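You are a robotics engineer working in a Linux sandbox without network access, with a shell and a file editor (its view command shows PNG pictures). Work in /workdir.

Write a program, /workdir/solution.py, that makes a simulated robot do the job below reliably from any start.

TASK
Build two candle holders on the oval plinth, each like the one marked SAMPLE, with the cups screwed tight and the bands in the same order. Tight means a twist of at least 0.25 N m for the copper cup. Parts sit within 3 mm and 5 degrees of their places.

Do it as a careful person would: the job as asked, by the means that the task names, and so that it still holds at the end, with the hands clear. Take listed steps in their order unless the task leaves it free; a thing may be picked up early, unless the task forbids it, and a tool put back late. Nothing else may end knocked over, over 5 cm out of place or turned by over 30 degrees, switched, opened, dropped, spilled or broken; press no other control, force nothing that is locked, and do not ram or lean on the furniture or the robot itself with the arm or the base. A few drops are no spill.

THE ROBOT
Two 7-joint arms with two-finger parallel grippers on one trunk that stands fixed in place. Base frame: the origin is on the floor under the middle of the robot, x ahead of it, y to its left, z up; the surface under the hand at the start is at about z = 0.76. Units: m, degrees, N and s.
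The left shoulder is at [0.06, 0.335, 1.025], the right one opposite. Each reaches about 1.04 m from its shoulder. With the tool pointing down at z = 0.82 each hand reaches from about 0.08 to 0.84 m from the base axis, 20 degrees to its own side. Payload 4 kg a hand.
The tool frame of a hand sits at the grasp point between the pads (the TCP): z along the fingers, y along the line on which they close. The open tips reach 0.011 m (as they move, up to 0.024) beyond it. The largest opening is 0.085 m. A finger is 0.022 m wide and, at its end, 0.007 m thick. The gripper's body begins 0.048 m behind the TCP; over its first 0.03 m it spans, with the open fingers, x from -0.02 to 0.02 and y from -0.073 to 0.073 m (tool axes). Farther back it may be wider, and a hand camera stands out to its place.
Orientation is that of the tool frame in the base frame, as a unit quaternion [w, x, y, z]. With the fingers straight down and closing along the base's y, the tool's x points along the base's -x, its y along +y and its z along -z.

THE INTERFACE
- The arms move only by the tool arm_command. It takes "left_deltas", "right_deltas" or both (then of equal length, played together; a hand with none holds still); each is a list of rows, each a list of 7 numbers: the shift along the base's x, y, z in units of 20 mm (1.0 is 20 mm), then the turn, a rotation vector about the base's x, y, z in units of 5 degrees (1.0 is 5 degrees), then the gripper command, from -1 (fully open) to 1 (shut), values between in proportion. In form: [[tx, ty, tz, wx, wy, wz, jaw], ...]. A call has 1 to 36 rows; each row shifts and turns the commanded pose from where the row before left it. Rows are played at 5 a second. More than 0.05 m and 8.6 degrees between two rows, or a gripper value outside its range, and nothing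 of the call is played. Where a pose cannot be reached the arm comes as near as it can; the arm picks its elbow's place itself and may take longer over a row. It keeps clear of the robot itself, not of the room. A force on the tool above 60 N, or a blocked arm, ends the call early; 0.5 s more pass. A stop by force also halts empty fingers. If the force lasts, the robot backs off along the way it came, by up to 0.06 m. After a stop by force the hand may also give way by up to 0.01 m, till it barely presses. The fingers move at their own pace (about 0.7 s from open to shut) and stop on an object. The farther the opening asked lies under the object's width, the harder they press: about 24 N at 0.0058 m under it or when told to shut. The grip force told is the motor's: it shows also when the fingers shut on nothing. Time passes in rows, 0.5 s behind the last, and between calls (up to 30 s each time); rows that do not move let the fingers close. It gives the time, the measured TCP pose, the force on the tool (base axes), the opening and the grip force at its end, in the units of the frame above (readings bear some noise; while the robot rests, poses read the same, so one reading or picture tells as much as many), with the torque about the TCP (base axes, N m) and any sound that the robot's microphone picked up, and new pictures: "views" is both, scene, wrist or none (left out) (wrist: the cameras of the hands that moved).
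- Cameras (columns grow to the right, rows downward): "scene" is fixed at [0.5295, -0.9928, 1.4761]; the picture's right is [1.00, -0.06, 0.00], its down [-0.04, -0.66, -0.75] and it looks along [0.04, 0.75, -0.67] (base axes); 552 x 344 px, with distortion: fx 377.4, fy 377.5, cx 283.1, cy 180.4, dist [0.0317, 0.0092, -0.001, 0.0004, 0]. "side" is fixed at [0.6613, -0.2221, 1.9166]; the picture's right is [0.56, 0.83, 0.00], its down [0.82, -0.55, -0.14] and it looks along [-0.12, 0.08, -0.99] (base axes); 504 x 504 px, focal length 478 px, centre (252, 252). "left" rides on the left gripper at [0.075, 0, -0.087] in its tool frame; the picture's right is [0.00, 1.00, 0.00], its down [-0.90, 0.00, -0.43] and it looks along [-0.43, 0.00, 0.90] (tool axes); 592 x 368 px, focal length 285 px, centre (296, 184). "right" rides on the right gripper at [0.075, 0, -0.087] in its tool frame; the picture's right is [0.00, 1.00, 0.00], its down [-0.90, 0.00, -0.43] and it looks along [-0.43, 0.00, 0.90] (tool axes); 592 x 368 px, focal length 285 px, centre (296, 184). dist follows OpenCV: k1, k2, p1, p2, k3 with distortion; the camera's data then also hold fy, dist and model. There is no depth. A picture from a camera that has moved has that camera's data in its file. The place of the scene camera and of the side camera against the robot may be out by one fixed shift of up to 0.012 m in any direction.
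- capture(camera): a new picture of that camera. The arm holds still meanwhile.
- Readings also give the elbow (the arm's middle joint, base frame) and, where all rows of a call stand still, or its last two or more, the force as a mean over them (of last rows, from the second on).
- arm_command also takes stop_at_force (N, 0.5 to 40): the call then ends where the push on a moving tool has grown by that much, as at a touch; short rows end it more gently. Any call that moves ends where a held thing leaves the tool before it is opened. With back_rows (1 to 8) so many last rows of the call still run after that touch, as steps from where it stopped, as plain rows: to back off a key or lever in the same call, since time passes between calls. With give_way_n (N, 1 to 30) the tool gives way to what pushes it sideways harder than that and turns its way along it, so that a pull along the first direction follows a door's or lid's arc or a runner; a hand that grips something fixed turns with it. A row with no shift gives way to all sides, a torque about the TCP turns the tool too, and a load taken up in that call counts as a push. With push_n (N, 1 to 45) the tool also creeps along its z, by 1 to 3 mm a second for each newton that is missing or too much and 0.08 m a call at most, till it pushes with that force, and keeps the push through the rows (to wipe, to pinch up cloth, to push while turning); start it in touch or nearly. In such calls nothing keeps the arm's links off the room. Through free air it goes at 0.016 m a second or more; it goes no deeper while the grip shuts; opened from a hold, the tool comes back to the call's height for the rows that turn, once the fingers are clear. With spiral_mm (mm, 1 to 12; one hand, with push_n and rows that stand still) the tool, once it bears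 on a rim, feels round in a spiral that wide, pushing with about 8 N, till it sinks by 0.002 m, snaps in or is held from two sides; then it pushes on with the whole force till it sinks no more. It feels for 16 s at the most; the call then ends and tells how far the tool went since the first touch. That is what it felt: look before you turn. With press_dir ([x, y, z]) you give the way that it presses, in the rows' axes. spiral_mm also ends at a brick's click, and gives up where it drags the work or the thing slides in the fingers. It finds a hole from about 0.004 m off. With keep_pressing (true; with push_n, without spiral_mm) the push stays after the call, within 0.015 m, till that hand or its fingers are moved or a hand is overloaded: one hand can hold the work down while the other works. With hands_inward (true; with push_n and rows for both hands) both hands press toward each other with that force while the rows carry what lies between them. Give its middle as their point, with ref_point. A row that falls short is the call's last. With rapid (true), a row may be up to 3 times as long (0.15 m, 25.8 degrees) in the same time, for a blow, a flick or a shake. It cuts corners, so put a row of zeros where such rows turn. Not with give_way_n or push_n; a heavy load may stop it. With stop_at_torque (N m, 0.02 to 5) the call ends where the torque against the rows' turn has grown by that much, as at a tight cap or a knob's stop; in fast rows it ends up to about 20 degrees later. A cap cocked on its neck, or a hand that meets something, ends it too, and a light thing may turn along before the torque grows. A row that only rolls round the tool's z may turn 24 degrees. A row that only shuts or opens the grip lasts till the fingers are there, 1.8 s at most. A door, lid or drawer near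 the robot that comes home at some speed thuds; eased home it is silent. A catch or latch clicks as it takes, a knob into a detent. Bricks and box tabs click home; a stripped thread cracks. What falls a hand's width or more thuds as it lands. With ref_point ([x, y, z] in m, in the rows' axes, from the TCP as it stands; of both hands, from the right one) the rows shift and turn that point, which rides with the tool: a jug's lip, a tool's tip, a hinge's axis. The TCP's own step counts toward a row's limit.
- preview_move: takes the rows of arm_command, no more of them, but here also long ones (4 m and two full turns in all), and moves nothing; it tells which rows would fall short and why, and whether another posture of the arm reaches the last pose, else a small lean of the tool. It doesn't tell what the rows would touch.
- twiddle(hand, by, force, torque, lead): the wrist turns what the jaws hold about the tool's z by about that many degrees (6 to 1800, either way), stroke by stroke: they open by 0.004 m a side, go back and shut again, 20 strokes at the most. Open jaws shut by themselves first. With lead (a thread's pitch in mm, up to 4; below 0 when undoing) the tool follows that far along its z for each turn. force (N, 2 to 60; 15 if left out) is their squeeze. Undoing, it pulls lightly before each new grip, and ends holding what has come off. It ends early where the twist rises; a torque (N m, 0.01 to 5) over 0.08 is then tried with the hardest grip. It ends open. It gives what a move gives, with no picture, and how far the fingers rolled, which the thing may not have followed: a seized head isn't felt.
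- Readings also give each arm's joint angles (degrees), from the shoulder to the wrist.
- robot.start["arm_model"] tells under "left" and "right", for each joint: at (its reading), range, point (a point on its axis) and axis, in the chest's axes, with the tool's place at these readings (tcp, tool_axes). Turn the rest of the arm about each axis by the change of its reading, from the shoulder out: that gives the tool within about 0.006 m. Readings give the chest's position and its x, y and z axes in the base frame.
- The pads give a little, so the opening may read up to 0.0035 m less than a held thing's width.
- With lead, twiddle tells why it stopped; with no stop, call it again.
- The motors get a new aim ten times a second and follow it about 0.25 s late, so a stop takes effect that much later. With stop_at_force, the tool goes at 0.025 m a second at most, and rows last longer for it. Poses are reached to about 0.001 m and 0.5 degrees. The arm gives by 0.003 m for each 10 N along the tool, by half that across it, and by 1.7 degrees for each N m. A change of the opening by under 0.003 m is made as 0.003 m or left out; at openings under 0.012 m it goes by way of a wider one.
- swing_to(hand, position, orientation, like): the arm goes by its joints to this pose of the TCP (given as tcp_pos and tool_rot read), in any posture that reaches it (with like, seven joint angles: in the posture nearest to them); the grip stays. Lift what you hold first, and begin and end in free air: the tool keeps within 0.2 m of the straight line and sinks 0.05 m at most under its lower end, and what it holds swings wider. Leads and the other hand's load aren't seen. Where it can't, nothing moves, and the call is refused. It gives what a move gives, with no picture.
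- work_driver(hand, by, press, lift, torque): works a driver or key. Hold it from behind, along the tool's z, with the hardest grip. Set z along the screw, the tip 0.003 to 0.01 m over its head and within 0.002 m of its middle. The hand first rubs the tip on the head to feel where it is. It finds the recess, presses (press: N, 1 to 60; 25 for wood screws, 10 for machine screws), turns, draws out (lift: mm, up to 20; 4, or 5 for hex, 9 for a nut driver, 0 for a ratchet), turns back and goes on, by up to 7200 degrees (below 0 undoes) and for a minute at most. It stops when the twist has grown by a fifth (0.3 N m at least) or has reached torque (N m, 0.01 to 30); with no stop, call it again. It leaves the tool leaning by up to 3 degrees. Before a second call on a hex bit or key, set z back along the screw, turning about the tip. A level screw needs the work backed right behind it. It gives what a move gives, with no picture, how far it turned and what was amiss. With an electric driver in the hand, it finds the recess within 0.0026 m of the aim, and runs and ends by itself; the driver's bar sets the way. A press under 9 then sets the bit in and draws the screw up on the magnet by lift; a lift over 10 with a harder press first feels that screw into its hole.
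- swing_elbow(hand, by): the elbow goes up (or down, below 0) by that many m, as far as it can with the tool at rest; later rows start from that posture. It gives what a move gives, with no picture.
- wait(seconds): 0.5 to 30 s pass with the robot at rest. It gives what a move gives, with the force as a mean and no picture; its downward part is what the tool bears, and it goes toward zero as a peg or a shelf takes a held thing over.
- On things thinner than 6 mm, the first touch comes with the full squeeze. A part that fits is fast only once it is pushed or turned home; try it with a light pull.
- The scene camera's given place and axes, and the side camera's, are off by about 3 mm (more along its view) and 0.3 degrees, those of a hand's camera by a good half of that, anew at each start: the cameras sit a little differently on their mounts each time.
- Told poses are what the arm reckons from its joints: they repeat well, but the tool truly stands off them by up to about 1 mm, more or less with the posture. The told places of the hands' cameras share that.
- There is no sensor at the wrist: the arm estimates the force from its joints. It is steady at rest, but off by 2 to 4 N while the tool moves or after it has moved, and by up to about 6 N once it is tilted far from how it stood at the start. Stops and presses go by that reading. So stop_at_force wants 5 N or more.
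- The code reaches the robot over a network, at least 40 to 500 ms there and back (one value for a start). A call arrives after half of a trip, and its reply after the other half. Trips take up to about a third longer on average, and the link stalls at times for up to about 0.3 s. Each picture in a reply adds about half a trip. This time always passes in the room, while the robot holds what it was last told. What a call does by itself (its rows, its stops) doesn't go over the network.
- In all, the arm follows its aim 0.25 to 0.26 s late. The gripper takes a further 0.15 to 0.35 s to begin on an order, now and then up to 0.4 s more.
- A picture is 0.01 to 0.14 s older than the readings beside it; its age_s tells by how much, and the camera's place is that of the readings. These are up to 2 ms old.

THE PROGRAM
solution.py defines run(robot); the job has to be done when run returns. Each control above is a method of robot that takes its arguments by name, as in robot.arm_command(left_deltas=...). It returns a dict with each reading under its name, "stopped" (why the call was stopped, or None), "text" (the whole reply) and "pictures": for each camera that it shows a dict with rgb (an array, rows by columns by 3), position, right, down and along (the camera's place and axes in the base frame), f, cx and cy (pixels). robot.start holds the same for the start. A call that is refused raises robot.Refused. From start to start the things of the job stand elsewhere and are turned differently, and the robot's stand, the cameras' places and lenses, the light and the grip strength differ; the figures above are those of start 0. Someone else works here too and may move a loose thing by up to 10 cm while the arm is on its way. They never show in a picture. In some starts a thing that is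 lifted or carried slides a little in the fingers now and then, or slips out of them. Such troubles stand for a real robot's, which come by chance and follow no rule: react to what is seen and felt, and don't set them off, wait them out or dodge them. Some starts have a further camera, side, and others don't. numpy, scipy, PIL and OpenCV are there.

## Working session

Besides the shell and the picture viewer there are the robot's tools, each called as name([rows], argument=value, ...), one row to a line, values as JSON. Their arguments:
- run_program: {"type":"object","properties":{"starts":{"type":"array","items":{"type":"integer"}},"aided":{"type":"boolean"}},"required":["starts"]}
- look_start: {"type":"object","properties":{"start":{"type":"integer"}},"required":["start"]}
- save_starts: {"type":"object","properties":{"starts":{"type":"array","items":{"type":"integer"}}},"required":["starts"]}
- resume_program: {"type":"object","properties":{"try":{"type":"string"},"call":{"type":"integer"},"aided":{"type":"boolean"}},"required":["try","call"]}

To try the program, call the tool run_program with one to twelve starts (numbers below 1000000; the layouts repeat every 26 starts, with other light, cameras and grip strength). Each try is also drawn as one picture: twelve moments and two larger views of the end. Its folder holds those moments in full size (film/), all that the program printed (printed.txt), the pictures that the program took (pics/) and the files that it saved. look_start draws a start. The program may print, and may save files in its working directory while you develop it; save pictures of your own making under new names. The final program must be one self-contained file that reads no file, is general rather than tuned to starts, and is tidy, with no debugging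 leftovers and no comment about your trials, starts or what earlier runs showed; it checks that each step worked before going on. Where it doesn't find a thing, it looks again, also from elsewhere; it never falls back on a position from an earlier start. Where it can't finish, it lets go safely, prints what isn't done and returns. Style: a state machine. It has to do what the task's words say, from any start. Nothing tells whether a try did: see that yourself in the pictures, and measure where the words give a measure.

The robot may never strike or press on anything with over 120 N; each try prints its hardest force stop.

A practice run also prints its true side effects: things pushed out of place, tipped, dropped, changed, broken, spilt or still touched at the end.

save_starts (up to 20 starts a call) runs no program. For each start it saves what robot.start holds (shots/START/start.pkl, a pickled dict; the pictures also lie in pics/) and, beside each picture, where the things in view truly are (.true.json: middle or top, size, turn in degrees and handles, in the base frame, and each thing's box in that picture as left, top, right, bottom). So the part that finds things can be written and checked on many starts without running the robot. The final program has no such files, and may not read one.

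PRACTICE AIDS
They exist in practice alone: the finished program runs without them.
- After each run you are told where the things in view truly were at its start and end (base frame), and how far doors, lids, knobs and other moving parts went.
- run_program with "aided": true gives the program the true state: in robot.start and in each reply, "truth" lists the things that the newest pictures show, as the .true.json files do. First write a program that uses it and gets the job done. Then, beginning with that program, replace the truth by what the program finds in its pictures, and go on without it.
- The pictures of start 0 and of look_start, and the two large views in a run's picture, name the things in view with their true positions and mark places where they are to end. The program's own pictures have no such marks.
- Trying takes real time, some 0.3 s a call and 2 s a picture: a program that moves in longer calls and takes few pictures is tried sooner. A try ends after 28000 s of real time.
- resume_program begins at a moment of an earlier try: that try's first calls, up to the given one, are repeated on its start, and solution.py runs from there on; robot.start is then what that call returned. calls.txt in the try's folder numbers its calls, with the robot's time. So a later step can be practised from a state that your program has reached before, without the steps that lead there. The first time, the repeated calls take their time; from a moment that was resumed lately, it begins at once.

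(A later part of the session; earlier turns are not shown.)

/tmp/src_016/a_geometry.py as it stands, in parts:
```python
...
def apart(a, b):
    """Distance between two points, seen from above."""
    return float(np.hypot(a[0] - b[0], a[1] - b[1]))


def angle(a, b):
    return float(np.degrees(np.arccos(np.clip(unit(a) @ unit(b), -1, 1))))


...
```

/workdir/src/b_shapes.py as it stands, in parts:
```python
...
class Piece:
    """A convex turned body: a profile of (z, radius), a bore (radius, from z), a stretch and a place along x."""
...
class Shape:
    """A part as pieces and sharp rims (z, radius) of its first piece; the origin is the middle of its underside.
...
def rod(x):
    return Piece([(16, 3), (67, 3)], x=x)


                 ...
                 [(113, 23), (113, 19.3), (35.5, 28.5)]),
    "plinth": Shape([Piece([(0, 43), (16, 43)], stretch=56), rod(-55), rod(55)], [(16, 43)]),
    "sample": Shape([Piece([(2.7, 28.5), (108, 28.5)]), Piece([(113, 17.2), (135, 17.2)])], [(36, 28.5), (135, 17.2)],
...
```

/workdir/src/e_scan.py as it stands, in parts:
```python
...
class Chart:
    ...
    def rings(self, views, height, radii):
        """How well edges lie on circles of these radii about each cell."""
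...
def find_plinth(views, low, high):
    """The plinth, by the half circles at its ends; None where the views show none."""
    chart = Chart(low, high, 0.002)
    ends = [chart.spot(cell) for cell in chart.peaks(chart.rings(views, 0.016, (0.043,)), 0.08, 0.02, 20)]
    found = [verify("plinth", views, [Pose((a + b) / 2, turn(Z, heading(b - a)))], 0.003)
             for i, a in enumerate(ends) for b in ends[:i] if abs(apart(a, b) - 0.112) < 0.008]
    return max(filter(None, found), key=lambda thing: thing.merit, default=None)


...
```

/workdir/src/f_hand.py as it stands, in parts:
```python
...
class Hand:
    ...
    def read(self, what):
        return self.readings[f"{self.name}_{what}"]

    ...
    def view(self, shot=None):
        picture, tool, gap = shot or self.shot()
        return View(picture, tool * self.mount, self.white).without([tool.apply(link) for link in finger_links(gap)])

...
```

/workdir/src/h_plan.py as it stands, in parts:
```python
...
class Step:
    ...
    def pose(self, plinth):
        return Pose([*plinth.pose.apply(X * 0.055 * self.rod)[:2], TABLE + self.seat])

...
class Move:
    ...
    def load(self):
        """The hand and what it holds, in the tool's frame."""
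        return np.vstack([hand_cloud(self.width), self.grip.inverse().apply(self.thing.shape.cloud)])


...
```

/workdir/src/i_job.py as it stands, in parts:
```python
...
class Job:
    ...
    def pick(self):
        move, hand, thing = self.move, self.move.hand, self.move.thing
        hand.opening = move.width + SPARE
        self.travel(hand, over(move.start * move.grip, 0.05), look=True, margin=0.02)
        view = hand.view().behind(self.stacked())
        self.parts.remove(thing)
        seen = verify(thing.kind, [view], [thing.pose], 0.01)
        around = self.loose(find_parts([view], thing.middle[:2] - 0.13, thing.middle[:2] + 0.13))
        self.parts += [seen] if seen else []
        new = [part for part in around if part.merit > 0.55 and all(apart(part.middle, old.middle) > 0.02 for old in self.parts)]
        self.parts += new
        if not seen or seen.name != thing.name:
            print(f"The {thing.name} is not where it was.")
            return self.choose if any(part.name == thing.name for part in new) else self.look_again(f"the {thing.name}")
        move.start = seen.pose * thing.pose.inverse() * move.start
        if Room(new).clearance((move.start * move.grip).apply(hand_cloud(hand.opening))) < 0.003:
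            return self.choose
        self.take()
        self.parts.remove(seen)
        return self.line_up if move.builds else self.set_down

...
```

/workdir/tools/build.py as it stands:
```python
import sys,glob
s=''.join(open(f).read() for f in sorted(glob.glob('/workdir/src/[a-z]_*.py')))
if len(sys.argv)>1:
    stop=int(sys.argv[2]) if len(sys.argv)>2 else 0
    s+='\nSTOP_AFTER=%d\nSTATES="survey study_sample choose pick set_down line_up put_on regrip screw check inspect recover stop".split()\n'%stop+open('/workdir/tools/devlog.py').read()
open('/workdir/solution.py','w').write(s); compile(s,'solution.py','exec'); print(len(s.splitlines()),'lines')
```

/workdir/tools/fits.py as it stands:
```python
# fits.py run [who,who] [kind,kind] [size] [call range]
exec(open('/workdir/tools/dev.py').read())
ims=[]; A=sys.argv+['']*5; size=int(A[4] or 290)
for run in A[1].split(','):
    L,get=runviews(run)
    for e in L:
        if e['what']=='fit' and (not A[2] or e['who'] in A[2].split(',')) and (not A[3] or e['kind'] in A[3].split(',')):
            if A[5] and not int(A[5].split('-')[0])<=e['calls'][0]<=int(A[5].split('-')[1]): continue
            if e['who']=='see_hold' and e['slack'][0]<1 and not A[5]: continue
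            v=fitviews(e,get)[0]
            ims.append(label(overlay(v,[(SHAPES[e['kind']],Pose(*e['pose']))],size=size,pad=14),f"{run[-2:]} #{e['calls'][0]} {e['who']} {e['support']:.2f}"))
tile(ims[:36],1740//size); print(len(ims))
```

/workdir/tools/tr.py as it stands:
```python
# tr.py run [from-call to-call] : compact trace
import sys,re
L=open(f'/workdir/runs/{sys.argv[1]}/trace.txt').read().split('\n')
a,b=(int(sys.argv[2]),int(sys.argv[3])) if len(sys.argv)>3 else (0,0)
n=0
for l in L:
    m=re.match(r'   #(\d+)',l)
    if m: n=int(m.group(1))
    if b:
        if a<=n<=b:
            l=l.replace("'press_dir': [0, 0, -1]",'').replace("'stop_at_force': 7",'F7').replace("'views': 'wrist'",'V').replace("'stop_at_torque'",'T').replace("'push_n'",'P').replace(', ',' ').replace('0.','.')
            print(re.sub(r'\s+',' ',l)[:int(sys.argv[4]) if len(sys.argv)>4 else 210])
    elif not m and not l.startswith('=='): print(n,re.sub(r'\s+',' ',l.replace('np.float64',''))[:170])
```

View /workdir/view/a.png

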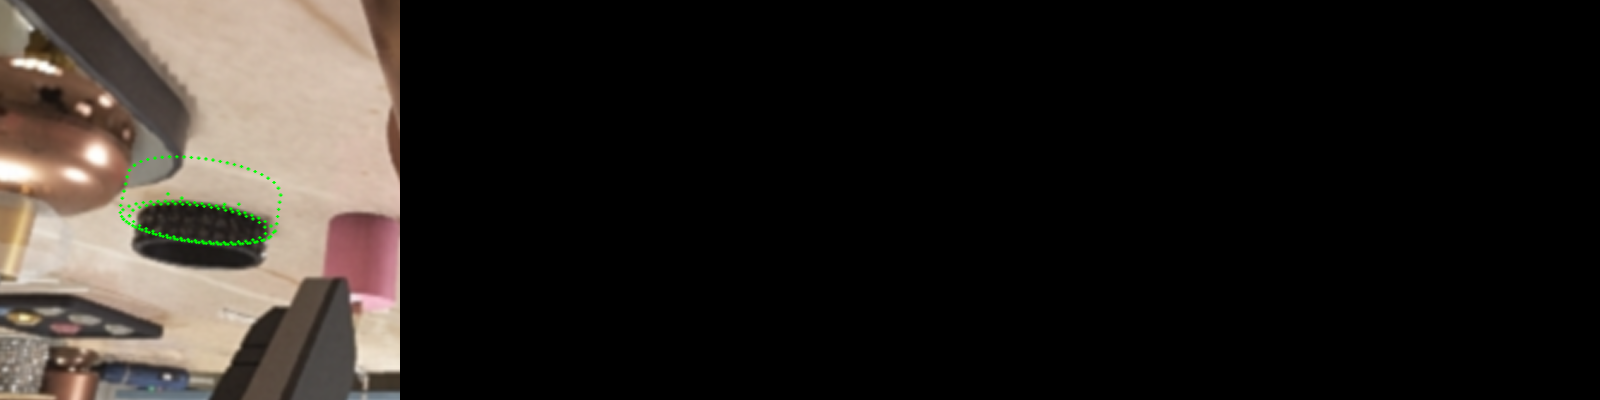

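```bash
cd /workdir && python3 - <<'E'
p='src/b_shapes.py'; s=open(p).read()
s=s.replace('Shape([Piece([(0, 43), (16, 43)], stretch=56), rod(-55), rod(55)], [(16, 43)])','Shape([Piece([(0, 42.8), (14.5, 42.8)], stretch=56), rod(-55), rod(55)], [(14.5, 42.8)])')
open(p,'w').write(s)
p='src/e_scan.py'; s=open(p).read()
s=s.replace("chart.rings(views, 0.016, (0.043,))","chart.rings(views, 0.015, (0.043,))")
open(p,'w').write(s)
p='src/i_job.py'; s=open(p).read()
s=s.replace('''        new = [part for part in around if part.merit > 0.55 and all(apart(part.middle, old.middle) > 0.02 for old in self.parts)]
''','''        new = [part for part in around if part.merit > 0.55 and angle(view.pose.p - part.middle, Z) < 55
               and all(apart(part.middle, old.middle) > 0.02 for old in self.parts)]
''')
open(p,'w').write(s)
E
python3 /tmp/s3.py | grep time | cut -c1-170; python3 tools/build.py dev; rm -rf /tmp/src_017; cp -r src /tmp/src_017
```

```text
1 time 3.2 {'candle': 2, 'foot': 2, 'silver band': 4, 'cup': 2, 'pink band': 2, 'black band': 2, 'bead': 2} plinth 0.7 1172
2 time 3.1 {'candle': 2, 'foot': 2, 'silver band': 4, 'pink band': 2, 'cup': 2, 'black band': 2, 'bead': 2} plinth 0.83 1320
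4 time 3.4 {'foot': 2, 'candle': 2, 'pink band': 2, 'silver band': 4, 'cup': 2, 'black band': 2, 'bead': 2} plinth 0.78 1564
13 time 3.3 {'foot': 2, 'candle': 2, 'silver band': 4, 'pink band': 2, 'cup': 2, 'black band': 2, 'bead': 2} plinth 0.73 886
17 time 3.4 {'candle': 2, 'pink band': 2, 'foot': 2, 'silver band': 4, 'cup': 2, 'black band': 2, 'bead': 2} plinth 0.81 1327
19 time 3.6 {'candle': 2, 'foot': 2, 'silver band': 4, 'pink band': 2, 'cup': 2, 'black band': 2, 'bead': 2} plinth 0.75 1477
21 time 3.7 {'candle': 2, 'foot': 2, 'pink band': 2, 'silver band': 4, 'cup': 2, 'black band': 2, 'bead': 2} plinth 0.78 813
24 time 3.8 {'candle': 2, 'foot': 2, 'pink band': 2, 'silver band': 4, 'cup': 2, 'bead': 2, 'black band': 2} plinth 0.77 1143
1577 lines
```

run_program(starts=[30,32,37,41,46], aided=true)

```text
start 30: the program ran to its end; ended at 31 s after 13 calls; force stops 0; side effects: none; picture: runs/018_start30/film.png
truly, at the start (base frame, m): oval plinth middle [0.691, 0.033, 0.794], turned -179.0 degrees; domed foot middle [0.667, 0.33, 0.77], turned -10.0 degrees; crystal bead middle [0.55, 0.024, 0.771], turned -41.0 degrees; silver rhinestone band middle [0.735, 0.479, 0.769], turned -157.0 degrees; black rhinestone band middle [0.679, 0.152, 0.769], turned 75.0 degrees; pink rhinestone band middle [0.609, 0.443, 0.769], turned 69.0 degrees; silver rhinestone band middle [0.586, 0.324, 0.769], turned 176.0 degrees; pink flameless candle middle [0.584, 0.153, 0.788], turned -162.0 degrees; domed foot middle [0.768, -0.071, 0.77], turned 173.0 degrees; crystal bead middle [0.672, -0.313, 0.771], turned 56.0 degrees; silver rhinestone band middle [0.524, -0.148, 0.769], turned -91.0 degrees; black rhinestone band middle [0.664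, -0.091, 0.769], turned 28.0 degrees; pink rhinestone band middle [0.516, -0.063, 0.769], turned -157.0 degrees; silver rhinestone band middle [0.581, -0.262, 0.769], turned -81.0 degrees; pink flameless candle middle [0.63, -0.186, 0.788], turned 175.0 degrees; copper cup middle [0.786, 0.306, 0.787], turned -134.0 degrees
truly, at the end (base frame, m): oval plinth middle [0.691, 0.033, 0.794], turned -179.0 degrees; domed foot middle [0.667, 0.33, 0.77], turned -10.0 degrees; crystal bead middle [0.55, 0.024, 0.771], turned -41.0 degrees; silver rhinestone band middle [0.735, 0.479, 0.769], turned -157.0 degrees; black rhinestone band middle [0.679, 0.152, 0.769], turned 75.0 degrees; pink rhinestone band middle [0.609, 0.443, 0.769], turned 69.0 degrees; silver rhinestone band middle [0.586, 0.324, 0.769], turned 176.0 degrees; pink flameless candle middle [0.584, 0.153, 0.788], turned -162.0 degrees; domed foot middle [0.768, -0.071, 0.77], turned 173.0 degrees; crystal bead middle [0.672, -0.313, 0.771], turned 56.0 degrees; silver rhinestone band middle [0.524, -0.148, 0.769], turned -91.0 degrees; black rhinestone band middle [0.664, -0.091, 0.769], turned 28.0 degrees; pink rhinestone band middle [0.516, -0.063, 0.769], turned -157.0 degrees; silver rhinestone band middle [0.581, -0.262, 0.769], turned -81.0 degrees; pink flameless candle middle [0.63, -0.186, 0.788], turned 175.0 degrees; copper cup middle [0.786, 0.306, 0.787], turned -134.0 degrees
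survey: the left arm fell short
survey: the left arm fell short
survey: the left arm fell short
survey: the left arm fell short
survey: the left arm fell short
left: [] 0 troubles 5

start 32: the program ran to its end; ended at 1189 s after 434 calls; force stops 0; side effects: none; picture: runs/018_start32/film.png
truly, at the start (base frame, m): oval plinth middle [0.69, -0.095, 0.794], turned -90.0 degrees; domed foot middle [0.562, -0.027, 0.77], turned -101.0 degrees; crystal bead middle [0.585, 0.069, 0.771], turned -170.0 degrees; silver rhinestone band middle [0.539, 0.229, 0.769], turned 169.0 degrees; black rhinestone band middle [0.74, 0.054, 0.769], turned -171.0 degrees; pink rhinestone band middle [0.585, 0.381, 0.769], turned 77.0 degrees; silver rhinestone band middle [0.639, 0.221, 0.769], turned -149.0 degrees; pink flameless candle middle [0.662, 0.069, 0.788], turned 177.0 degrees; domed foot middle [0.55, -0.402, 0.77], turned -148.0 degrees; crystal bead middle [0.566, -0.129, 0.771], turned 152.0 degrees; silver rhinestone band middle [0.663, -0.451, 0.769], turned -11.0 degrees; black rhinestone band middle [0.586, -0.237, 0.769], turned -78.0 degrees; pink rhinestone band middle [0.699, -0.268, 0.769], turned 5.0 degrees; silver rhinestone band middle [0.558, -0.509, 0.769], turned 130.0 degrees; pink flameless candle middle [0.734, -0.338, 0.788], turned -175.0 degrees; copper cup middle [0.755, 0.255, 0.816], turned -86.0 degrees
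truly, at the end (base frame, m): oval plinth middle [0.691, -0.095, 0.794], turned -90.0 degrees; domed foot middle [0.69, -0.04, 0.786], turned -126.0 degrees; crystal bead middle [0.69, -0.04, 0.807], turned 176.0 degrees; silver rhinestone band middle [0.69, -0.039, 0.863], turned 173.0 degrees; black rhinestone band middle [0.691, -0.04, 0.881], turned -153.0 degrees; pink rhinestone band middle [0.69, -0.039, 0.899], turned -19.0 degrees; silver rhinestone band middle [0.69, -0.039, 0.917], turned 146.0 degrees; pink flameless candle middle [0.691, -0.04, 0.943], turned 168.0 degrees; domed foot middle [0.691, -0.15, 0.786], turned -121.0 degrees; crystal bead middle [0.691, -0.152, 0.807], turned 161.0 degrees; silver rhinestone band middle [0.691, -0.152, 0.917], turned -26.0 degrees; black rhinestone band middle [0.69, -0.151, 0.881], turned -132.0 degrees; pink rhinestone band middle [0.691, -0.151, 0.899], turned 46.0 degrees; silver rhinestone band middle [0.691, -0.151, 0.863], turned 179.0 degrees; pink flameless candle middle [0.69, -0.152, 0.943], turned -159.0 degrees; copper cup middle [0.691, -0.039, 0.874], turned -133.0 degrees
The sample's bands, from below: ['silver', 'black', 'pink', 'silver']
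line_up: the right arm was stopped: stopped in row 5 (right hand): the held thing left the tool; the commanded pose is now the measured one
The cup is tight after 1457 degrees, with a twist of 0.46 N m.
The cup is tight after 1454 degrees, with a twist of 0.53 N m.
left: [] 0 troubles 0

start 37: the program ran to its end; ended at 1468 s after 497 calls; force stops 0; side effects: none; picture: runs/018_start37/film.png
truly, at the start (base frame, m): oval plinth middle [0.626, -0.013, 0.794], turned -1.0 degrees; domed foot middle [0.77, 0.248, 0.77], turned -103.0 degrees; crystal bead middle [0.539, 0.176, 0.771], turned 87.0 degrees; silver rhinestone band middle [0.678, 0.188, 0.769], turned -17.0 degrees; black rhinestone band middle [0.635, 0.302, 0.769], turned -159.0 degrees; pink rhinestone band middle [0.542, 0.266, 0.769], turned 82.0 degrees; silver rhinestone band middle [0.733, 0.348, 0.769], turned -5.0 degrees; pink flameless candle middle [0.583, 0.399, 0.788], turned 170.0 degrees; domed foot middle [0.69, -0.12, 0.77], turned 139.0 degrees; crystal bead middle [0.684, 0.115, 0.771], turned 0.0 degrees; silver rhinestone band middle [0.594, -0.344, 0.769], turned 145.0 degrees; black rhinestone band middle [0.55, -0.117, 0.769], turned -88.0 degrees; pink rhinestone band middle [0.57, 0.09, 0.769], turned -163.0 degrees; silver rhinestone band middle [0.655, -0.217, 0.769], turned -92.0 degrees; pink flameless candle middle [0.573, -0.217, 0.788], turned 140.0 degrees; copper cup middle [0.72, 0.478, 0.787], turned 6.0 degrees
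truly, at the end (base frame, m): oval plinth middle [0.63, -0.001, 0.794], turned -11.0 degrees; domed foot middle [0.576, 0.01, 0.786], turned -111.0 degrees; crystal bead middle [0.575, 0.01, 0.807], turned 62.0 degrees; silver rhinestone band middle [0.575, 0.01, 0.917], turned -37.0 degrees; black rhinestone band middle [0.574, 0.01, 0.881], turned 172.0 degrees; pink rhinestone band middle [0.575, 0.009, 0.899], turned 58.0 degrees; silver rhinestone band middle [0.574, 0.01, 0.863], turned -55.0 degrees; pink flameless candle middle [0.575, 0.009, 0.943], turned 129.0 degrees; domed foot middle [0.684, -0.013, 0.786], turned 136.0 degrees; crystal bead middle [0.684, -0.012, 0.807], turned 8.0 degrees; silver rhinestone band middle [0.685, -0.013, 0.863], turned 116.0 degrees; black rhinestone band middle [0.685, -0.012, 0.881], turned -106.0 degrees; pink rhinestone band middle [0.684, -0.012, 0.899], turned 179.0 degrees; silver rhinestone band middle [0.685, -0.013, 0.917], turned -29.0 degrees; pink flameless candle middle [0.684, -0.013, 0.943], turned 95.0 degrees; copper cup middle [0.575, 0.01, 0.874], turned -68.0 degrees
The sample's bands, from below: ['silver', 'black', 'pink', 'silver']
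The cup is tight after 1485 degrees, with a twist of 0.55 N m.
The pink band is not where it was.
The pink band is not where it was.
set_down: something is in the way of the cup
The cup is tight after 1453 degrees, with a twist of 0.42 N m.
check: the candle is not in its place
Can't find a candle that can be taken.
left: ['candle'] 1 troubles 1

start 41: the program ran to its end; ended at 1381 s after 570 calls; force stops 0; side effects: none; picture: runs/018_start41/film.png
truly, at the start (base frame, m): oval plinth middle [0.717, -0.144, 0.794], turned -94.0 degrees; domed foot middle [0.647, 0.062, 0.77], turned -32.0 degrees; crystal bead middle [0.559, 0.116, 0.771], turned 20.0 degrees; silver rhinestone band middle [0.55, -0.093, 0.769], turned 39.0 degrees; black rhinestone band middle [0.735, 0.019, 0.769], turned -87.0 degrees; pink rhinestone band middle [0.567, 0.311, 0.769], turned -148.0 degrees; silver rhinestone band middle [0.717, 0.296, 0.769], turned -101.0 degrees; pink flameless candle middle [0.764, 0.11, 0.788], turned -117.0 degrees; domed foot middle [0.695, -0.53, 0.77], turned -92.0 degrees; crystal bead middle [0.665, -0.283, 0.771], turned -80.0 degrees; silver rhinestone band middle [0.635, -0.394, 0.769], turned 148.0 degrees; black rhinestone band middle [0.75, -0.297, 0.769], turned 95.0 degrees; pink rhinestone band middle [0.583, -0.213, 0.769], turned -150.0 degrees; silver rhinestone band middle [0.616, -0.487, 0.769], turned -1.0 degrees; pink flameless candle middle [0.541, -0.38, 0.788], turned -58.0 degrees; copper cup middle [0.662, 0.194, 0.787], turned 67.0 degrees
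truly, at the end (base frame, m): oval plinth middle [0.718, -0.142, 0.794], turned -96.0 degrees; domed foot middle [0.724, -0.087, 0.786], turned -48.0 degrees; crystal bead middle [0.724, -0.086, 0.807], turned -4.0 degrees; silver rhinestone band middle [0.723, -0.086, 0.917], turned 78.0 degrees; black rhinestone band middle [0.723, -0.087, 0.881], turned -50.0 degrees; pink rhinestone band middle [0.723, -0.086, 0.899], turned -179.0 degrees; silver rhinestone band middle [0.724, -0.086, 0.863], turned -56.0 degrees; pink flameless candle middle [0.723, -0.086, 0.943], turned -129.0 degrees; domed foot middle [0.712, -0.197, 0.786], turned -66.0 degrees; crystal bead middle [0.712, -0.197, 0.807], turned -74.0 degrees; silver rhinestone band middle [0.712, -0.198, 0.917], turned 121.0 degrees; black rhinestone band middle [0.712, -0.198, 0.881], turned 75.0 degrees; pink rhinestone band middle [0.712, -0.198, 0.899], turned 149.0 degrees; silver rhinestone band middle [0.712, -0.197, 0.863], turned -15.0 degrees; pink flameless candle middle [0.712, -0.198, 0.943], turned -86.0 degrees; copper cup middle [0.712, -0.198, 0.874], turned 40.0 degrees
The sample's bands, from below: ['silver', 'black', 'pink', 'silver']
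The cup is tight after 1607 degrees, with a twist of 0.42 N m.
The cup is tight after 1535 degrees, with a twist of 0.43 N m.
left: [] 0 troubles 0

start 46: the program ran to its end; ended at 1345 s after 436 calls; force stops 0; side effects: none; picture: runs/018_start46/film.png
truly, at the start (base frame, m): oval plinth middle [0.64, -0.045, 0.794], turned -90.0 degrees; domed foot middle [0.617, 0.124, 0.77], turned 61.0 degrees; crystal bead middle [0.507, 0.007, 0.771], turned -7.0 degrees; silver rhinestone band middle [0.636, 0.41, 0.769], turned 114.0 degrees; black rhinestone band middle [0.5, -0.111, 0.769], turned 86.0 degrees; pink rhinestone band middle [0.53, 0.113, 0.769], turned 84.0 degrees; silver rhinestone band middle [0.525, 0.349, 0.769], turned -33.0 degrees; pink flameless candle middle [0.593, 0.221, 0.788], turned -85.0 degrees; domed foot middle [0.507, -0.298, 0.77], turned -89.0 degrees; crystal bead middle [0.729, -0.089, 0.771], turned -179.0 degrees; silver rhinestone band middle [0.697, -0.454, 0.769], turned -68.0 degrees; black rhinestone band middle [0.485, -0.211, 0.769], turned 177.0 degrees; pink rhinestone band middle [0.618, -0.205, 0.769], turned -4.0 degrees; silver rhinestone band middle [0.715, -0.228, 0.769], turned -95.0 degrees; pink flameless candle middle [0.703, -0.318, 0.788], turned 16.0 degrees; copper cup middle [0.698, 0.302, 0.787], turned -9.0 degrees
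truly, at the end (base frame, m): oval plinth middle [0.64, -0.045, 0.794], turned -90.0 degrees; domed foot middle [0.64, 0.01, 0.786], turned 52.0 degrees; crystal bead middle [0.64, -0.1, 0.807], turned -22.0 degrees; silver rhinestone band middle [0.64, 0.011, 0.863], turned 31.0 degrees; black rhinestone band middle [0.64, 0.011, 0.881], turned 124.0 degrees; pink rhinestone band middle [0.64, 0.011, 0.899], turned 57.0 degrees; silver rhinestone band middle [0.64, 0.011, 0.917], turned -140.0 degrees; pink flameless candle middle [0.64, 0.011, 0.943], turned -147.0 degrees; domed foot middle [0.64, -0.1, 0.786], turned -12.0 degrees; crystal bead middle [0.64, 0.011, 0.807], turned -130.0 degrees; silver rhinestone band middle [0.64, -0.101, 0.863], turned -34.0 degrees; black rhinestone band middle [0.641, -0.1, 0.881], turned -163.0 degrees; pink rhinestone band middle [0.641, -0.101, 0.899], turned 64.0 degrees; silver rhinestone band middle [0.64, -0.101, 0.917], turned -82.0 degrees; pink flameless candle middle [0.64, -0.1, 0.943], turned 36.0 degrees; copper cup middle [0.64, 0.011, 0.874], turned -72.0 degrees
The sample's bands, from below: ['silver', 'black', 'pink', 'silver']
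The cup is tight after 1456 degrees, with a twist of 0.46 N m.
The cup is tight after 1457 degrees, with a twist of 0.55 N m.
pick: the black band is not in the fingers
left: [] 0 troubles 0
```

```bash
cd /workdir; python3 tools/tr.py 018_start30 1 13 260; python3 - <<'E'
import pickle
for s in range(26):
    S=pickle.load(open(f'/workdir/shots/{s}/start.pkl','rb'))
    print(s,[round(q) for q in S['left_joint angles']],[round(q) for q in S['right_joint angles']],S['left_tcp_pos'],S['right_tcp_pos'])
E
```

```text
 #1 t=1 l n=1 p [.4959 .3835 1.0827] F [.0 .0 .0] T [.0 .02 .01] gap .0852 q [31 24 59 80 -20 87 -153] 
 #2 t=4 l n=29 {V} p [.5168 .325 1.0395] F [.9 -.4 -.8] T [.1 -.11 -.13] gap .0852 q [43 66 126 92 -69 117 -176] [('left hand out of reach approached as far as the arm can' 'row 11 (row 11: joint 6 7 at its end (1 is at the shoulder); short by .008 m and 7.0 d
!! survey Trouble('the left arm fell short')
== recover 
== survey 
 #3 t=5 l n=1 p [.5167 .3253 1.0394] F [.9 -.2 -1.4] T [.08 -.07 -.12] gap .0852 q [42 66 125 92 -69 117 -176] 
 #4 t=6 l n=21 {V} p [.5156 .3259 1.0384] F [1.7 -1.5 .0] T [.28 .07 -.08] gap .0852 q [42 66 125 92 -69 117 -175] [('left hand out of reach approached as far as the arm can' 'row 3 (row 3: joint 6 7 at its end (1 is at the shoulder); short by .008 m and 7.0 d
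!! survey Trouble('the left arm fell short')
== recover 
== survey 
 #5 t=7 l n=1 p [.5156 .3258 1.0385] F [1.8 -1.4 -.1] T [.26 .07 -.07] gap .0852 q [42 66 125 92 -69 117 -175] 
 #6 t=8 l n=21 {V} p [.5156 .3258 1.0385] F [2.2 -1.5 .1] T [.28 .22 -.08] gap .0852 q [42 66 126 92 -69 117 -176] [('left hand out of reach approached as far as the arm can' 'row 3 (row 3: joint 6 7 at its end (1 is at the shoulder); short by .008 m and 7.0 d
!! survey Trouble('the left arm fell short')
== recover 
== survey 
 #7 t=9 l n=1 p [.5156 .3258 1.0385] F [2.3 -1.6 .1] T [.3 .21 -.11] gap .0852 q [42 66 125 92 -69 117 -176] 
 #8 t=11 l n=21 {V} p [.5143 .3261 1.0375] F [1.8 -1.6 .6] T [.33 .19 -.14] gap .0852 q [43 66 126 93 -69 117 -175] [('left hand out of reach approached as far as the arm can' 'row 3 (row 3: joint 6 7 at its end (1 is at the shoulder); short by .008 m and 7.0 
!! survey Trouble('the left arm fell short')
== recover 
== survey 
 #9 t=12 l n=1 p [.5143 .3261 1.0375] F [1.9 -1.5 .6] T [.31 .22 -.13] gap .0852 q [43 66 126 93 -69 117 -175] 
 #10 t=13 l n=21 {V} p [.5143 .326 1.0375] F [.9 -.6 -.2] T [.18 .15 -.16] gap .0852 q [43 67 126 94 -69 117 -176] [('left hand out of reach approached as far as the arm can' 'row 3 (row 3: joint 6 7 at its end (1 is at the shoulder); short by .008 m and 7.0 d
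!! survey Trouble('the left arm fell short')
== recover 
== stop 
 #11 t=14 l n=23 p [.5131 .3268 1.0375] F [.9 -.9 -.4] T [.12 .17 -.07] gap .0852 q [43 67 126 94 -69 117 -175] [('left hand out of reach approached as far as the arm can' 'row 3 (row 3: joint 6 7 at its end (1 is at the shoulder); short by .008 m and 7.0 degr
 #12 swing_to ('left' [-23.5 16.0 .2 85.0 .1 78.9 .6] None)
 #13 t=31 r n=31 p [.4501 -.5017 1.0606] F [-.2 .6 -1.0] T [.02 .09 -.08] gap .0852 q [-12 16 16 85 -4 79 5] 

0 [-1, 13, -30, 84, 6, 84, 151] [-25, 33, -63, 87, 30, 78, 140] [0.4224, 0.182, 1.0963] [0.4933, -0.2276, 1.0102]
1 [-37, 30, -69, 92, 28, 78, 145] [0, 21, -41, 82, 14, 82, 140] [0.467, 0.2777, 1.0212] [0.4414, -0.1305, 1.0683]
2 [-1, 27, -32, 77, 14, 80, 150] [-24, 18, -61, 84, 15, 87, 143] [0.5128, 0.1802, 1.04] [0.4168, -0.1953, 1.1053]
3 [134, -46, 80, 91, 45, 96, 128] [8, 21, -31, 80, 11, 82, 141] [0.4625, 0.2861, 1.0519] [0.4444, -0.1166, 1.0679]
4 [-6, 14, -16, 86, 4, 80, 170] [19, 22, -20, 74, 8, 85, 142] [0.4631, 0.284, 1.0721] [0.452, -0.0832, 1.0774]
5 [-34, 27, -83, 87, 27, 89, 132] [-14, 31, -50, 84, 24, 76, 143] [0.4124, 0.2038, 1.0937] [0.5052, -0.2001, 1.0032]
6 [-17, 28, -49, 84, 21, 77, 147] [-19, 18, -57, 82, 15, 89, 143] [0.4967, 0.2199, 1.0221] [0.4213, -0.1859, 1.1127]
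7 [8, 20, -31, 77, 10, 86, 142] [-41, 36, -83, 88, 36, 87, 138] [0.4441, 0.1199, 1.0896] [0.4632, -0.2836, 1.05]
8 [-30, 22, -54, 86, 18, 80, 155] [17, 22, -24, 72, 9, 88, 141] [0.4686, 0.2753, 1.0573] [0.4512, -0.0876, 1.0933]
9 [-10, 28, -41, 82, 19, 77, 148] [-34, 33, -73, 86, 32, 84, 140] [0.5055, 0.1997, 1.0188] [0.4777, -0.2597, 1.0423]
10 [-2, 30, -35, 77, 17, 79, 146] [-26, 32, -66, 83, 30, 84, 140] [0.5177, 0.1654, 1.025] [0.4916, -0.2314, 1.0426]
11 [5, 36, 46, 73, -25, 82, -140] [34, 16, -10, 85, 3, 80, 136] [0.553, 0.5101, 1.0052] [0.3733, -0.0502, 1.0651]
12 [37, 32, 67, 84, -29, 83, -150] [10, 23, -31, 80, 12, 80, 139] [0.5214, 0.3489, 1.0298] [0.4492, -0.0972, 1.0467]
13 [-35, 27, -68, 81, 25, 88, 148] [-11, 30, -47, 81, 22, 78, 144] [0.4715, 0.2712, 1.0866] [0.5084, -0.1911, 1.0189]
14 [-22, 23, -48, 82, 17, 82, 154] [-6, 30, -42, 79, 20, 78, 144] [0.4818, 0.2519, 1.0634] [0.515, -0.1741, 1.0182]
15 [-10, 30, -48, 77, 22, 82, 144] [-38, 33, -77, 87, 32, 86, 141] [0.5104, 0.1856, 1.0404] [0.4687, -0.2744, 1.0513]
16 [-1, 14, -31, 89, 8, 79, 150] [-21, 30, -57, 82, 25, 82, 144] [0.4244, 0.1773, 1.0632] [0.4957, -0.2231, 1.0437]
17 [-20, 31, -46, 78, 22, 81, 155] [-17, 32, -55, 83, 26, 78, 142] [0.5326, 0.2719, 1.0306] [0.5023, -0.2067, 1.0145]
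18 [-41, 28, -72, 88, 27, 83, 148] [-18, 30, -54, 82, 24, 81, 144] [0.4603, 0.2896, 1.0543] [0.4995, -0.2138, 1.0333]
19 [-11, 18, -29, 82, 9, 82, 162] [-13, 17, -49, 81, 12, 88, 145] [0.4788, 0.2572, 1.0725] [0.4249, -0.1763, 1.1089]
20 [-33, 26, -66, 80, 24, 89, 149] [7, 34, -32, 69, 17, 82, 142] [0.4726, 0.2685, 1.0913] [0.5325, -0.1108, 1.0229]
21 [-24, 23, -45, 93, 17, 71, 155] [-4, 30, -40, 74, 19, 83, 145] [0.4702, 0.2724, 1.0035] [0.5177, -0.1644, 1.0422]
22 [-8, 25, -36, 81, 15, 79, 152] [-33, 21, -73, 89, 20, 85, 139] [0.5026, 0.2072, 1.0371] [0.4103, -0.2086, 1.083]
23 [-39, 26, -87, 86, 26, 92, 133] [-24, 32, -63, 81, 28, 84, 141] [0.4028, 0.2209, 1.1102] [0.4952, -0.2247, 1.0471]
24 [-2, 18, -36, 88, 10, 79, 145] [-7, 20, -45, 88, 14, 78, 142] [0.4309, 0.16, 1.0564] [0.4317, -0.158, 1.0524]
25 [2, 33, -38, 74, 20, 79, 142] [-50, 36, -90, 91, 36, 90, 140] [0.5269, 0.133, 1.0128] [0.4421, -0.3161, 1.0609]
```

```bash
cd /workdir && for s in 32 37 46; do echo == $s; python3 tools/tr.py 018_start$s | grep -n -B4 -A6 '!!' | cut -c1-175; done
```

```text
== 32
9-31  fit see_holder plinth p [ 0.6908 -0.0955 0.7608] moved [-1. -0.4 0.6] tilt 0.0 sup 0.82
10-31  fit see_seated foot p [ 0.6887 -0.0403 0.7771] moved [0.1 0.2 0.1] tilt 0.2 sup 0.72
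11-34  move right foot [ 0.5471 -0.402 0.7602] -> [ 0.6911 -0.1505 0.776 ] tilt 0 rolls 0 0 cost 1.86 None cpu 0.4
12-35  fit pick foot p [ 0.5486 -0.4023 0.7606] moved [ 0.4 -0.2 0.4] tilt 0.0 sup 0.79
13:40 !! line_up Trouble('the right arm was stopped: stopped in row 5 (right hand): the held thing left the tool; the commanded pose is now the measured one')
14-54  parts [('foot', [0.55, -0.413], 0.85, ''), ('silver band', [0.555, -0.509], 0.82, ''), ('silver band', [0.538, 0.229], 0.82, ''), ('candle', [0.662, 0.068], 0.79, ''), 
15-55  move right foot [ 0.5496 -0.4134 0.7602] -> [ 0.6888 -0.1501 0.776 ] tilt 0 rolls 0 0 cost 1.58 None cpu 0.2
16-56  fit pick foot p [ 0.5513 -0.4139 0.7607] moved [ 0.7 -0.4 0.4] tilt 0.0 sup 0.79
17-61  fit see_hold foot p [ 0.6449 -0.1631 0.8432] moved [-0.3 -0.1 0.3] tilt 0.2 sup 0.59
18-61  fit see_hold foot p [ 0.6455 -0.1628 0.8431] moved [-0.1 0.1 0.2] tilt 3.5 sup 0.87
19-61  fit see_holder plinth p [ 0.6885 -0.0961 0.7599] moved [-0.6 -0.1 -0.2] tilt 0.0 sup 0.85
== 37
91-264  move left cup [0.6614 0.4714 0.7898] -> [0.5877 0.0517 0.79 ] tilt 110 rolls 6 -114 cost 3.46 None cpu 2.1
92-265  fit pick cup p [0.6627 0.4726 0.788 ] moved [-0.6 0.2 -1.8] tilt 93.0 sup 0.74
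93-270  fit see_hold cup p [0.5878 0.0514 0.8043] moved [ 0.3 -0.3 0.1] tilt 93.0 sup 0.80
94-270  fit see_hold cup p [0.5878 0.0513 0.8044] moved [ 0.2 -0.3 0.2] tilt 93.1 sup 0.80
95:274 !! set_down Trouble('something is in the way of the cup')
96-287  parts [('candle', [0.581, 0.4], 0.94, ''), ('candle', [0.573, -0.218], 0.93, ''), ('silver band', [0.731, 0.349], 0.68, ''), ('pink band', [0.541, 0.266], 0.66, ''), (
97-289  move left cup [0.6607 0.4664 0.7899] -> [0.6027 0.2395 0.79 ] tilt 110 rolls 5 75 cost 3.35 None cpu 2.3
98-290  fit pick cup p [0.6623 0.467 0.788 ] moved [-0.4 0.5 -1.8] tilt 93.0 sup 0.73
99-295  fit see_hold cup p [0.6021 0.2389 0.8041] moved [-0.2 0.1 -0.1] tilt 93.1 sup 0.83
100-295  fit see_hold cup p [0.602 0.2389 0.8046] moved [-0.3 0.1 0.4] tilt 93.6 sup 0.83
101-301  move right cup [0.6027 0.2395 0.79 ] -> [ 0.5877 -0.1319 0.76 ] tilt -50 rolls 47 -89 cost 0.14 None cpu 1.7
--
160-444  fit see_hold candle p [0.5745 0.0106 0.9224] moved [-0. -0. -0.2] tilt 0.2 sup 0.94
161-444  fit see_hold candle p [0.5749 0.0103 0.9226] moved [ 0.5 -0.4 0.1] tilt 0.7 sup 0.94
162-448  fit see_holder cup p [0.5663 0.0055 0.818 ] moved [-0.2 -0. 0. ] tilt 0.0 sup 0.50
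163-448  fit see_seated candle p [0.5666 0.0032 0.913 ] moved [ 0.3 -0.3 0. ] tilt 0.0 sup 0.29
164:448 !! check Trouble('the candle is not in its place')
165-458  parts [] plinth (array([ 0.6291, -0.0014, 0.7594]), 168.4, 0.6) sample (array([ 0.8264, -0.0309, 0.8386]), 0.68)
166-472  parts [] plinth (array([ 0.6302, -0.0007, 0.7591]), 168.0, 0.56) sample (array([ 0.8264, -0.0309, 0.8386]), 0.68)
167-481  parts [] plinth (array([ 0.6289, -0.001 , 0.7597]), 168.4, 0.59) sample (array([ 0.8264, -0.0309, 0.8386]), 0.68)
168-495  parts [] plinth (array([ 0.6306, -0.0008, 0.7597]), 167.8, 0.56) sample (array([ 0.8264, -0.0309, 0.8386]), 0.68)
169-497 
== 46
111-327  fit see_hold band p [0.6368 0.0138 0.9189] moved [ 0.2 -0.3 0.9] tilt 7.6 sup 0.75
112-331  fit see_holder cup p [0.6398 0.0111 0.8177] moved [-0. -0.2 -0.3] tilt 0.0 sup 0.80
113-332  move left black band [ 0.4992 -0.1108 0.7588] -> [0.6398 0.0111 0.872 ] tilt 15 rolls -30 0 cost 0.41 None cpu 0.3
114-333  fit pick band p [ 0.5 -0.11 0.7594] moved [-0.2 -0.2 0.6] tilt 0.0 sup 0.82
115:337 !! pick Trouble('the black band is not in the fingers')
116-347  parts [('candle', [0.592, 0.222], 0.89, ''), ('candle', [0.703, -0.317], 0.87, ''), ('silver band', [0.524, 0.349], 0.84, ''), ('pink band', [0.529, 0.113], 0.79, '')
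117-349  move left black band [ 0.5434 -0.1889 0.7595] -> [0.6398 0.0111 0.872 ] tilt 15 rolls 30 0 cost 0.41 None cpu 0.2
118-351  fit pick band p [ 0.544 -0.1877 0.7598] moved [0.6 0.1 0.3] tilt 0.0 sup 0.83
119-356  fit see_hold band p [0.6012 0.0325 0.9465] moved [ 0.1 -0.1 -0.4] tilt 0.1 sup 0.82
120-356  fit see_hold band p [0.601 0.0326 0.9462] moved [-0.1 -0. 0.3] tilt 0.3 sup 0.81
121-356  fit see_holder cup p [0.6399 0.0121 0.8179] moved [ 0. -0. -0.1] tilt 0.0 sup 0.91
```

```bash
cd /workdir && python3 tools/tr.py 018_start37 266 277 230; python3 tools/tr.py 018_start37 | grep -E "see_holder|parts|move" | cut -c1-150 | tail -42; python3 tools/fits.py 018_start37 "" "" 430 436-448
```

```text
 #266 t=722 l n=1 p [.7136 .4779 .8576] F [-3.0 .9 -2.9] T [-.31 -.56 -.26] gap .0632 q [-6 47 16 74 -20 44 22] 
 #267 t=723 l n=1 p [.7146 .4789 .8577] F [-2.8 1.0 -3.7] T [-.38 -.59 -.24] gap .0632 q [-6 48 16 74 -20 44 22] 
 #268 t=726 l n=13 {F7} p [.7143 .4771 .7931] F [-1.1 .1 -2.1] T [-.23 -.23 -.13] gap .0632 q [-6 53 14 76 -22 37 22] 
 #269 t=728 l n=1 p [.7142 .4775 .7938] F [-2.1 .6 -1.7] T [-.33 -.33 -.15] gap .0488 q [-7 53 14 76 -22 38 23] 
== set_down ('cup' 1)
 #270 t=734 l n=27 {V} p [.5884 .1033 .81] F [.1 .3 -2.7] T [-.28 -.01 -.01] gap .0488 q [53 63 52 66 -30 73 -99] 
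 fit see_hold cup p [.5878 .0514 .8043] moved [ .3 -.3 .1] tilt 93.0 sup .80
 fit see_hold cup p [.5878 .0513 .8044] moved [ .2 -.3 .2] tilt 93.1 sup .80
 #271 t=735 l n=1 p [.5889 .1037 .8106] F [-1.2 .0 -3.8] T [-.09 -.26 -.19] gap .0488 q [53 62 52 68 -30 72 -99] 
 #272 t=736 l n=1 p [.5876 .1034 .8101] F [-1.1 .3 -3.7] T [-.05 -.26 -.03] gap .0488 q [53 63 52 67 -30 73 -99] 
 #273 t=738 l n=9 {F7} p [.5883 .1036 .8033] F [-.6 1.8 -2.0] T [-.22 -.02 -.12] gap .0488 q [53 63 52 67 -30 72 -99] row 6 (left hand): the force on the tool changed by as much as w 
 #274 t=740 l n=6 {F7} p [.5893 .104 .8023] F [-.6 4.0 -.5] T [-.46 -.04 -.05] gap .0488 q [53 64 52 67 -30 72 -99] row 4 (left hand): the force on the tool changed by as much as w 
!! set_down Trouble('something is in the way of the cup')
== recover ('cup' 1)
 #275 t=745 l n=25 p [.7134 .4776 .81] F [-1.5 -.8 -2.2] T [-.04 -.2 -.22] gap .0488 q [-7 51 14 75 -21 40 22] 
 #276 t=748 l n=10 {F7} p [.7135 .4766 .7944] F [-2.0 .0 1.4] T [-.28 -.41 -.17] gap .0488 q [-7 52 13 76 -22 37 23] 
 #277 t=750 l n=1 p [.7134 .4766 .7942] F [-1.8 .2 -2.2] T [-.16 -.36 -.2] gap .0628 q [-7 52 13 77 -22 36 23] 
378  fit see_holder cup p [0.5744 0.0105 0.818 ] moved [ 0.4 0.3 -0. ] tilt 0.0 sup 0.82
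382  fit see_hold band p [0.5738 0.0113 0.9227] moved [-0.1 0.1 -0.1] tilt 0.2 sup 0.79
382  fit see_hold band p [0.5738 0.0113 0.9227] moved [-0.1 0.1 -0.1] tilt 0.4 sup 0.79
386  fit see_holder cup p [0.5749 0.0101 0.8174] moved [ 0.5 0.6 -0.6] tilt 0.0 sup 0.79
387  move left pink band [0.5406 0.2665 0.7597] -> [0.5749 0.0101 0.89 ] tilt 0 rolls 0 0 cost 0.00 None cpu 0.3
388  fit pick band p [0.5405 0.2666 0.7593] moved [-0.1 0.1 -0.4] tilt 0.0 sup 0.83
393  fit see_hold band p [0.5379 0.0339 0.9469] moved [0.6 0.1 0.1] tilt 0.2 sup 0.76
393  fit see_hold band p [0.5375 0.0341 0.9465] moved [ 0.1 0.4 -0.3] tilt 1.4 sup 0.79
393  fit see_holder cup p [0.5743 0.0105 0.8177] moved [ 0.4 0.4 -0.3] tilt 0.0 sup 0.84
397  fit see_hold band p [0.5749 0.0098 0.9234] moved [ 0.4 -0. 0.1] tilt 0.5 sup 0.81
397  fit see_hold band p [0.5754 0.0095 0.924 ] moved [-0. 0.2 -0.3] tilt 1.2 sup 0.80
401  fit see_holder cup p [0.5744 0.0107 0.8176] moved [ 0.1 0.2 -0.4] tilt 0.0 sup 0.69
402  move left silver band [0.6777 0.1877 0.7599] -> [0.5744 0.0107 0.908 ] tilt 0 rolls 0 0 cost 0.00 None cpu 0.2
403  fit pick band p [0.6775 0.1884 0.7594] moved [-0.1 0.6 -0.5] tilt 0.0 sup 0.75
408  fit see_hold band p [0.5368 0.0345 0.9473] moved [-0.2 -0.6 0.1] tilt 0.4 sup 0.75
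408  fit see_hold band p [0.5366 0.0346 0.9472] moved [-1.2 -0. -1.1] tilt 0.8 sup 0.76
408  fit see_holder cup p [0.5744 0.0104 0.8177] moved [ 0.1 -0.3 -0.3] tilt 0.0 sup 0.81
412  fit see_hold band p [0.5749 0.0105 0.9222] moved [ 0.2 -0.1 0. ] tilt 0.0 sup 0.74
412  fit see_hold band p [0.5754 0.0101 0.9227] moved [ 0.7 -0.5 1.6] tilt 0.7 sup 0.76
416  fit see_holder cup p [0.5699 0.0076 0.8179] moved [-0.5 1.2 -0.1] tilt 0.0 sup 0.55
418  move right candle [ 0.573 -0.2176 0.7602] -> [ 0.6783 -0.0113 0.915 ] tilt 15 rolls 60 0 cost 0.64 None cpu 0.2
419  fit pick candle p [ 0.5721 -0.2166 0.7602] moved [0.1 0.1 0.1] tilt 0.0 sup 0.92
424  fit see_hold candle p [ 0.639 -0.0324 0.9466] moved [-0.2 -0.1 0.4] tilt 0.4 sup 0.85
424  fit see_hold candle p [ 0.6393 -0.0322 0.9474] moved [0.1 0.1 0.1] tilt 0.6 sup 0.87
424  fit see_holder cup p [ 0.6838 -0.0129 0.8178] moved [-0.5 0.4 -0.2] tilt 0.0 sup 0.72
428  fit see_hold candle p [ 0.6834 -0.0124 0.924 ] moved [ 0. -0. 0.2] tilt 0.3 sup 0.86
428  fit see_hold candle p [ 0.6841 -0.0121 0.925 ] moved [0.8 0.4 1.2] tilt 1.0 sup 0.90
432  fit see_holder cup p [ 0.6839 -0.0129 0.8179] moved [ 0.1 0. -0.1] tilt 0.0 sup 0.70
432  fit see_seated candle p [ 0.6831 -0.0136 0.916 ] moved [ 0.2 0.2 -0. ] tilt 0.9 sup 0.85
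434  move left candle [0.5813 0.4002 0.7601] -> [0.5755 0.0061 0.915 ] tilt 0 rolls 0 0 cost 0.21 None cpu 0.1
435  fit pick candle p [0.5818 0.3997 0.7604] moved [0.5 0.5 0.4] tilt 0.0 sup 0.92
440  fit see_hold candle p [0.5393 0.0305 0.9461] moved [ 0.3 -0.1 -0.6] tilt 0.2 sup 0.90
440  fit see_hold candle p [0.5388 0.0308 0.9454] moved [-0.2 0.2 -0.4] tilt 0.2 sup 0.93
440  fit see_holder cup p [0.5744 0.0105 0.8178] moved [-0.1 0.5 -0.2] tilt 0.0 sup 0.84
444  fit see_hold candle p [0.5745 0.0106 0.9224] moved [-0. -0. -0.2] tilt 0.2 sup 0.94
444  fit see_hold candle p [0.5749 0.0103 0.9226] moved [ 0.5 -0.4 0.1] tilt 0.7 sup 0.94
448  fit see_holder cup p [0.5663 0.0055 0.818 ] moved [-0.2 -0. 0. ] tilt 0.0 sup 0.50
448  fit see_seated candle p [0.5666 0.0032 0.913 ] moved [ 0.3 -0.3 0. ] tilt 0.0 sup 0.29
458  parts [] plinth (array([ 0.6291, -0.0014, 0.7594]), 168.4, 0.6) sample (array([ 0.8264, -0.0309, 0.8386]), 0.68)
472  parts [] plinth (array([ 0.6302, -0.0007, 0.7591]), 168.0, 0.56) sample (array([ 0.8264, -0.0309, 0.8386]), 0.68)
481  parts [] plinth (array([ 0.6289, -0.001 , 0.7597]), 168.4, 0.59) sample (array([ 0.8264, -0.0309, 0.8386]), 0.68)
495  parts [] plinth (array([ 0.6306, -0.0008, 0.7597]), 167.8, 0.56) sample (array([ 0.8264, -0.0309, 0.8386]), 0.68)
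7
```

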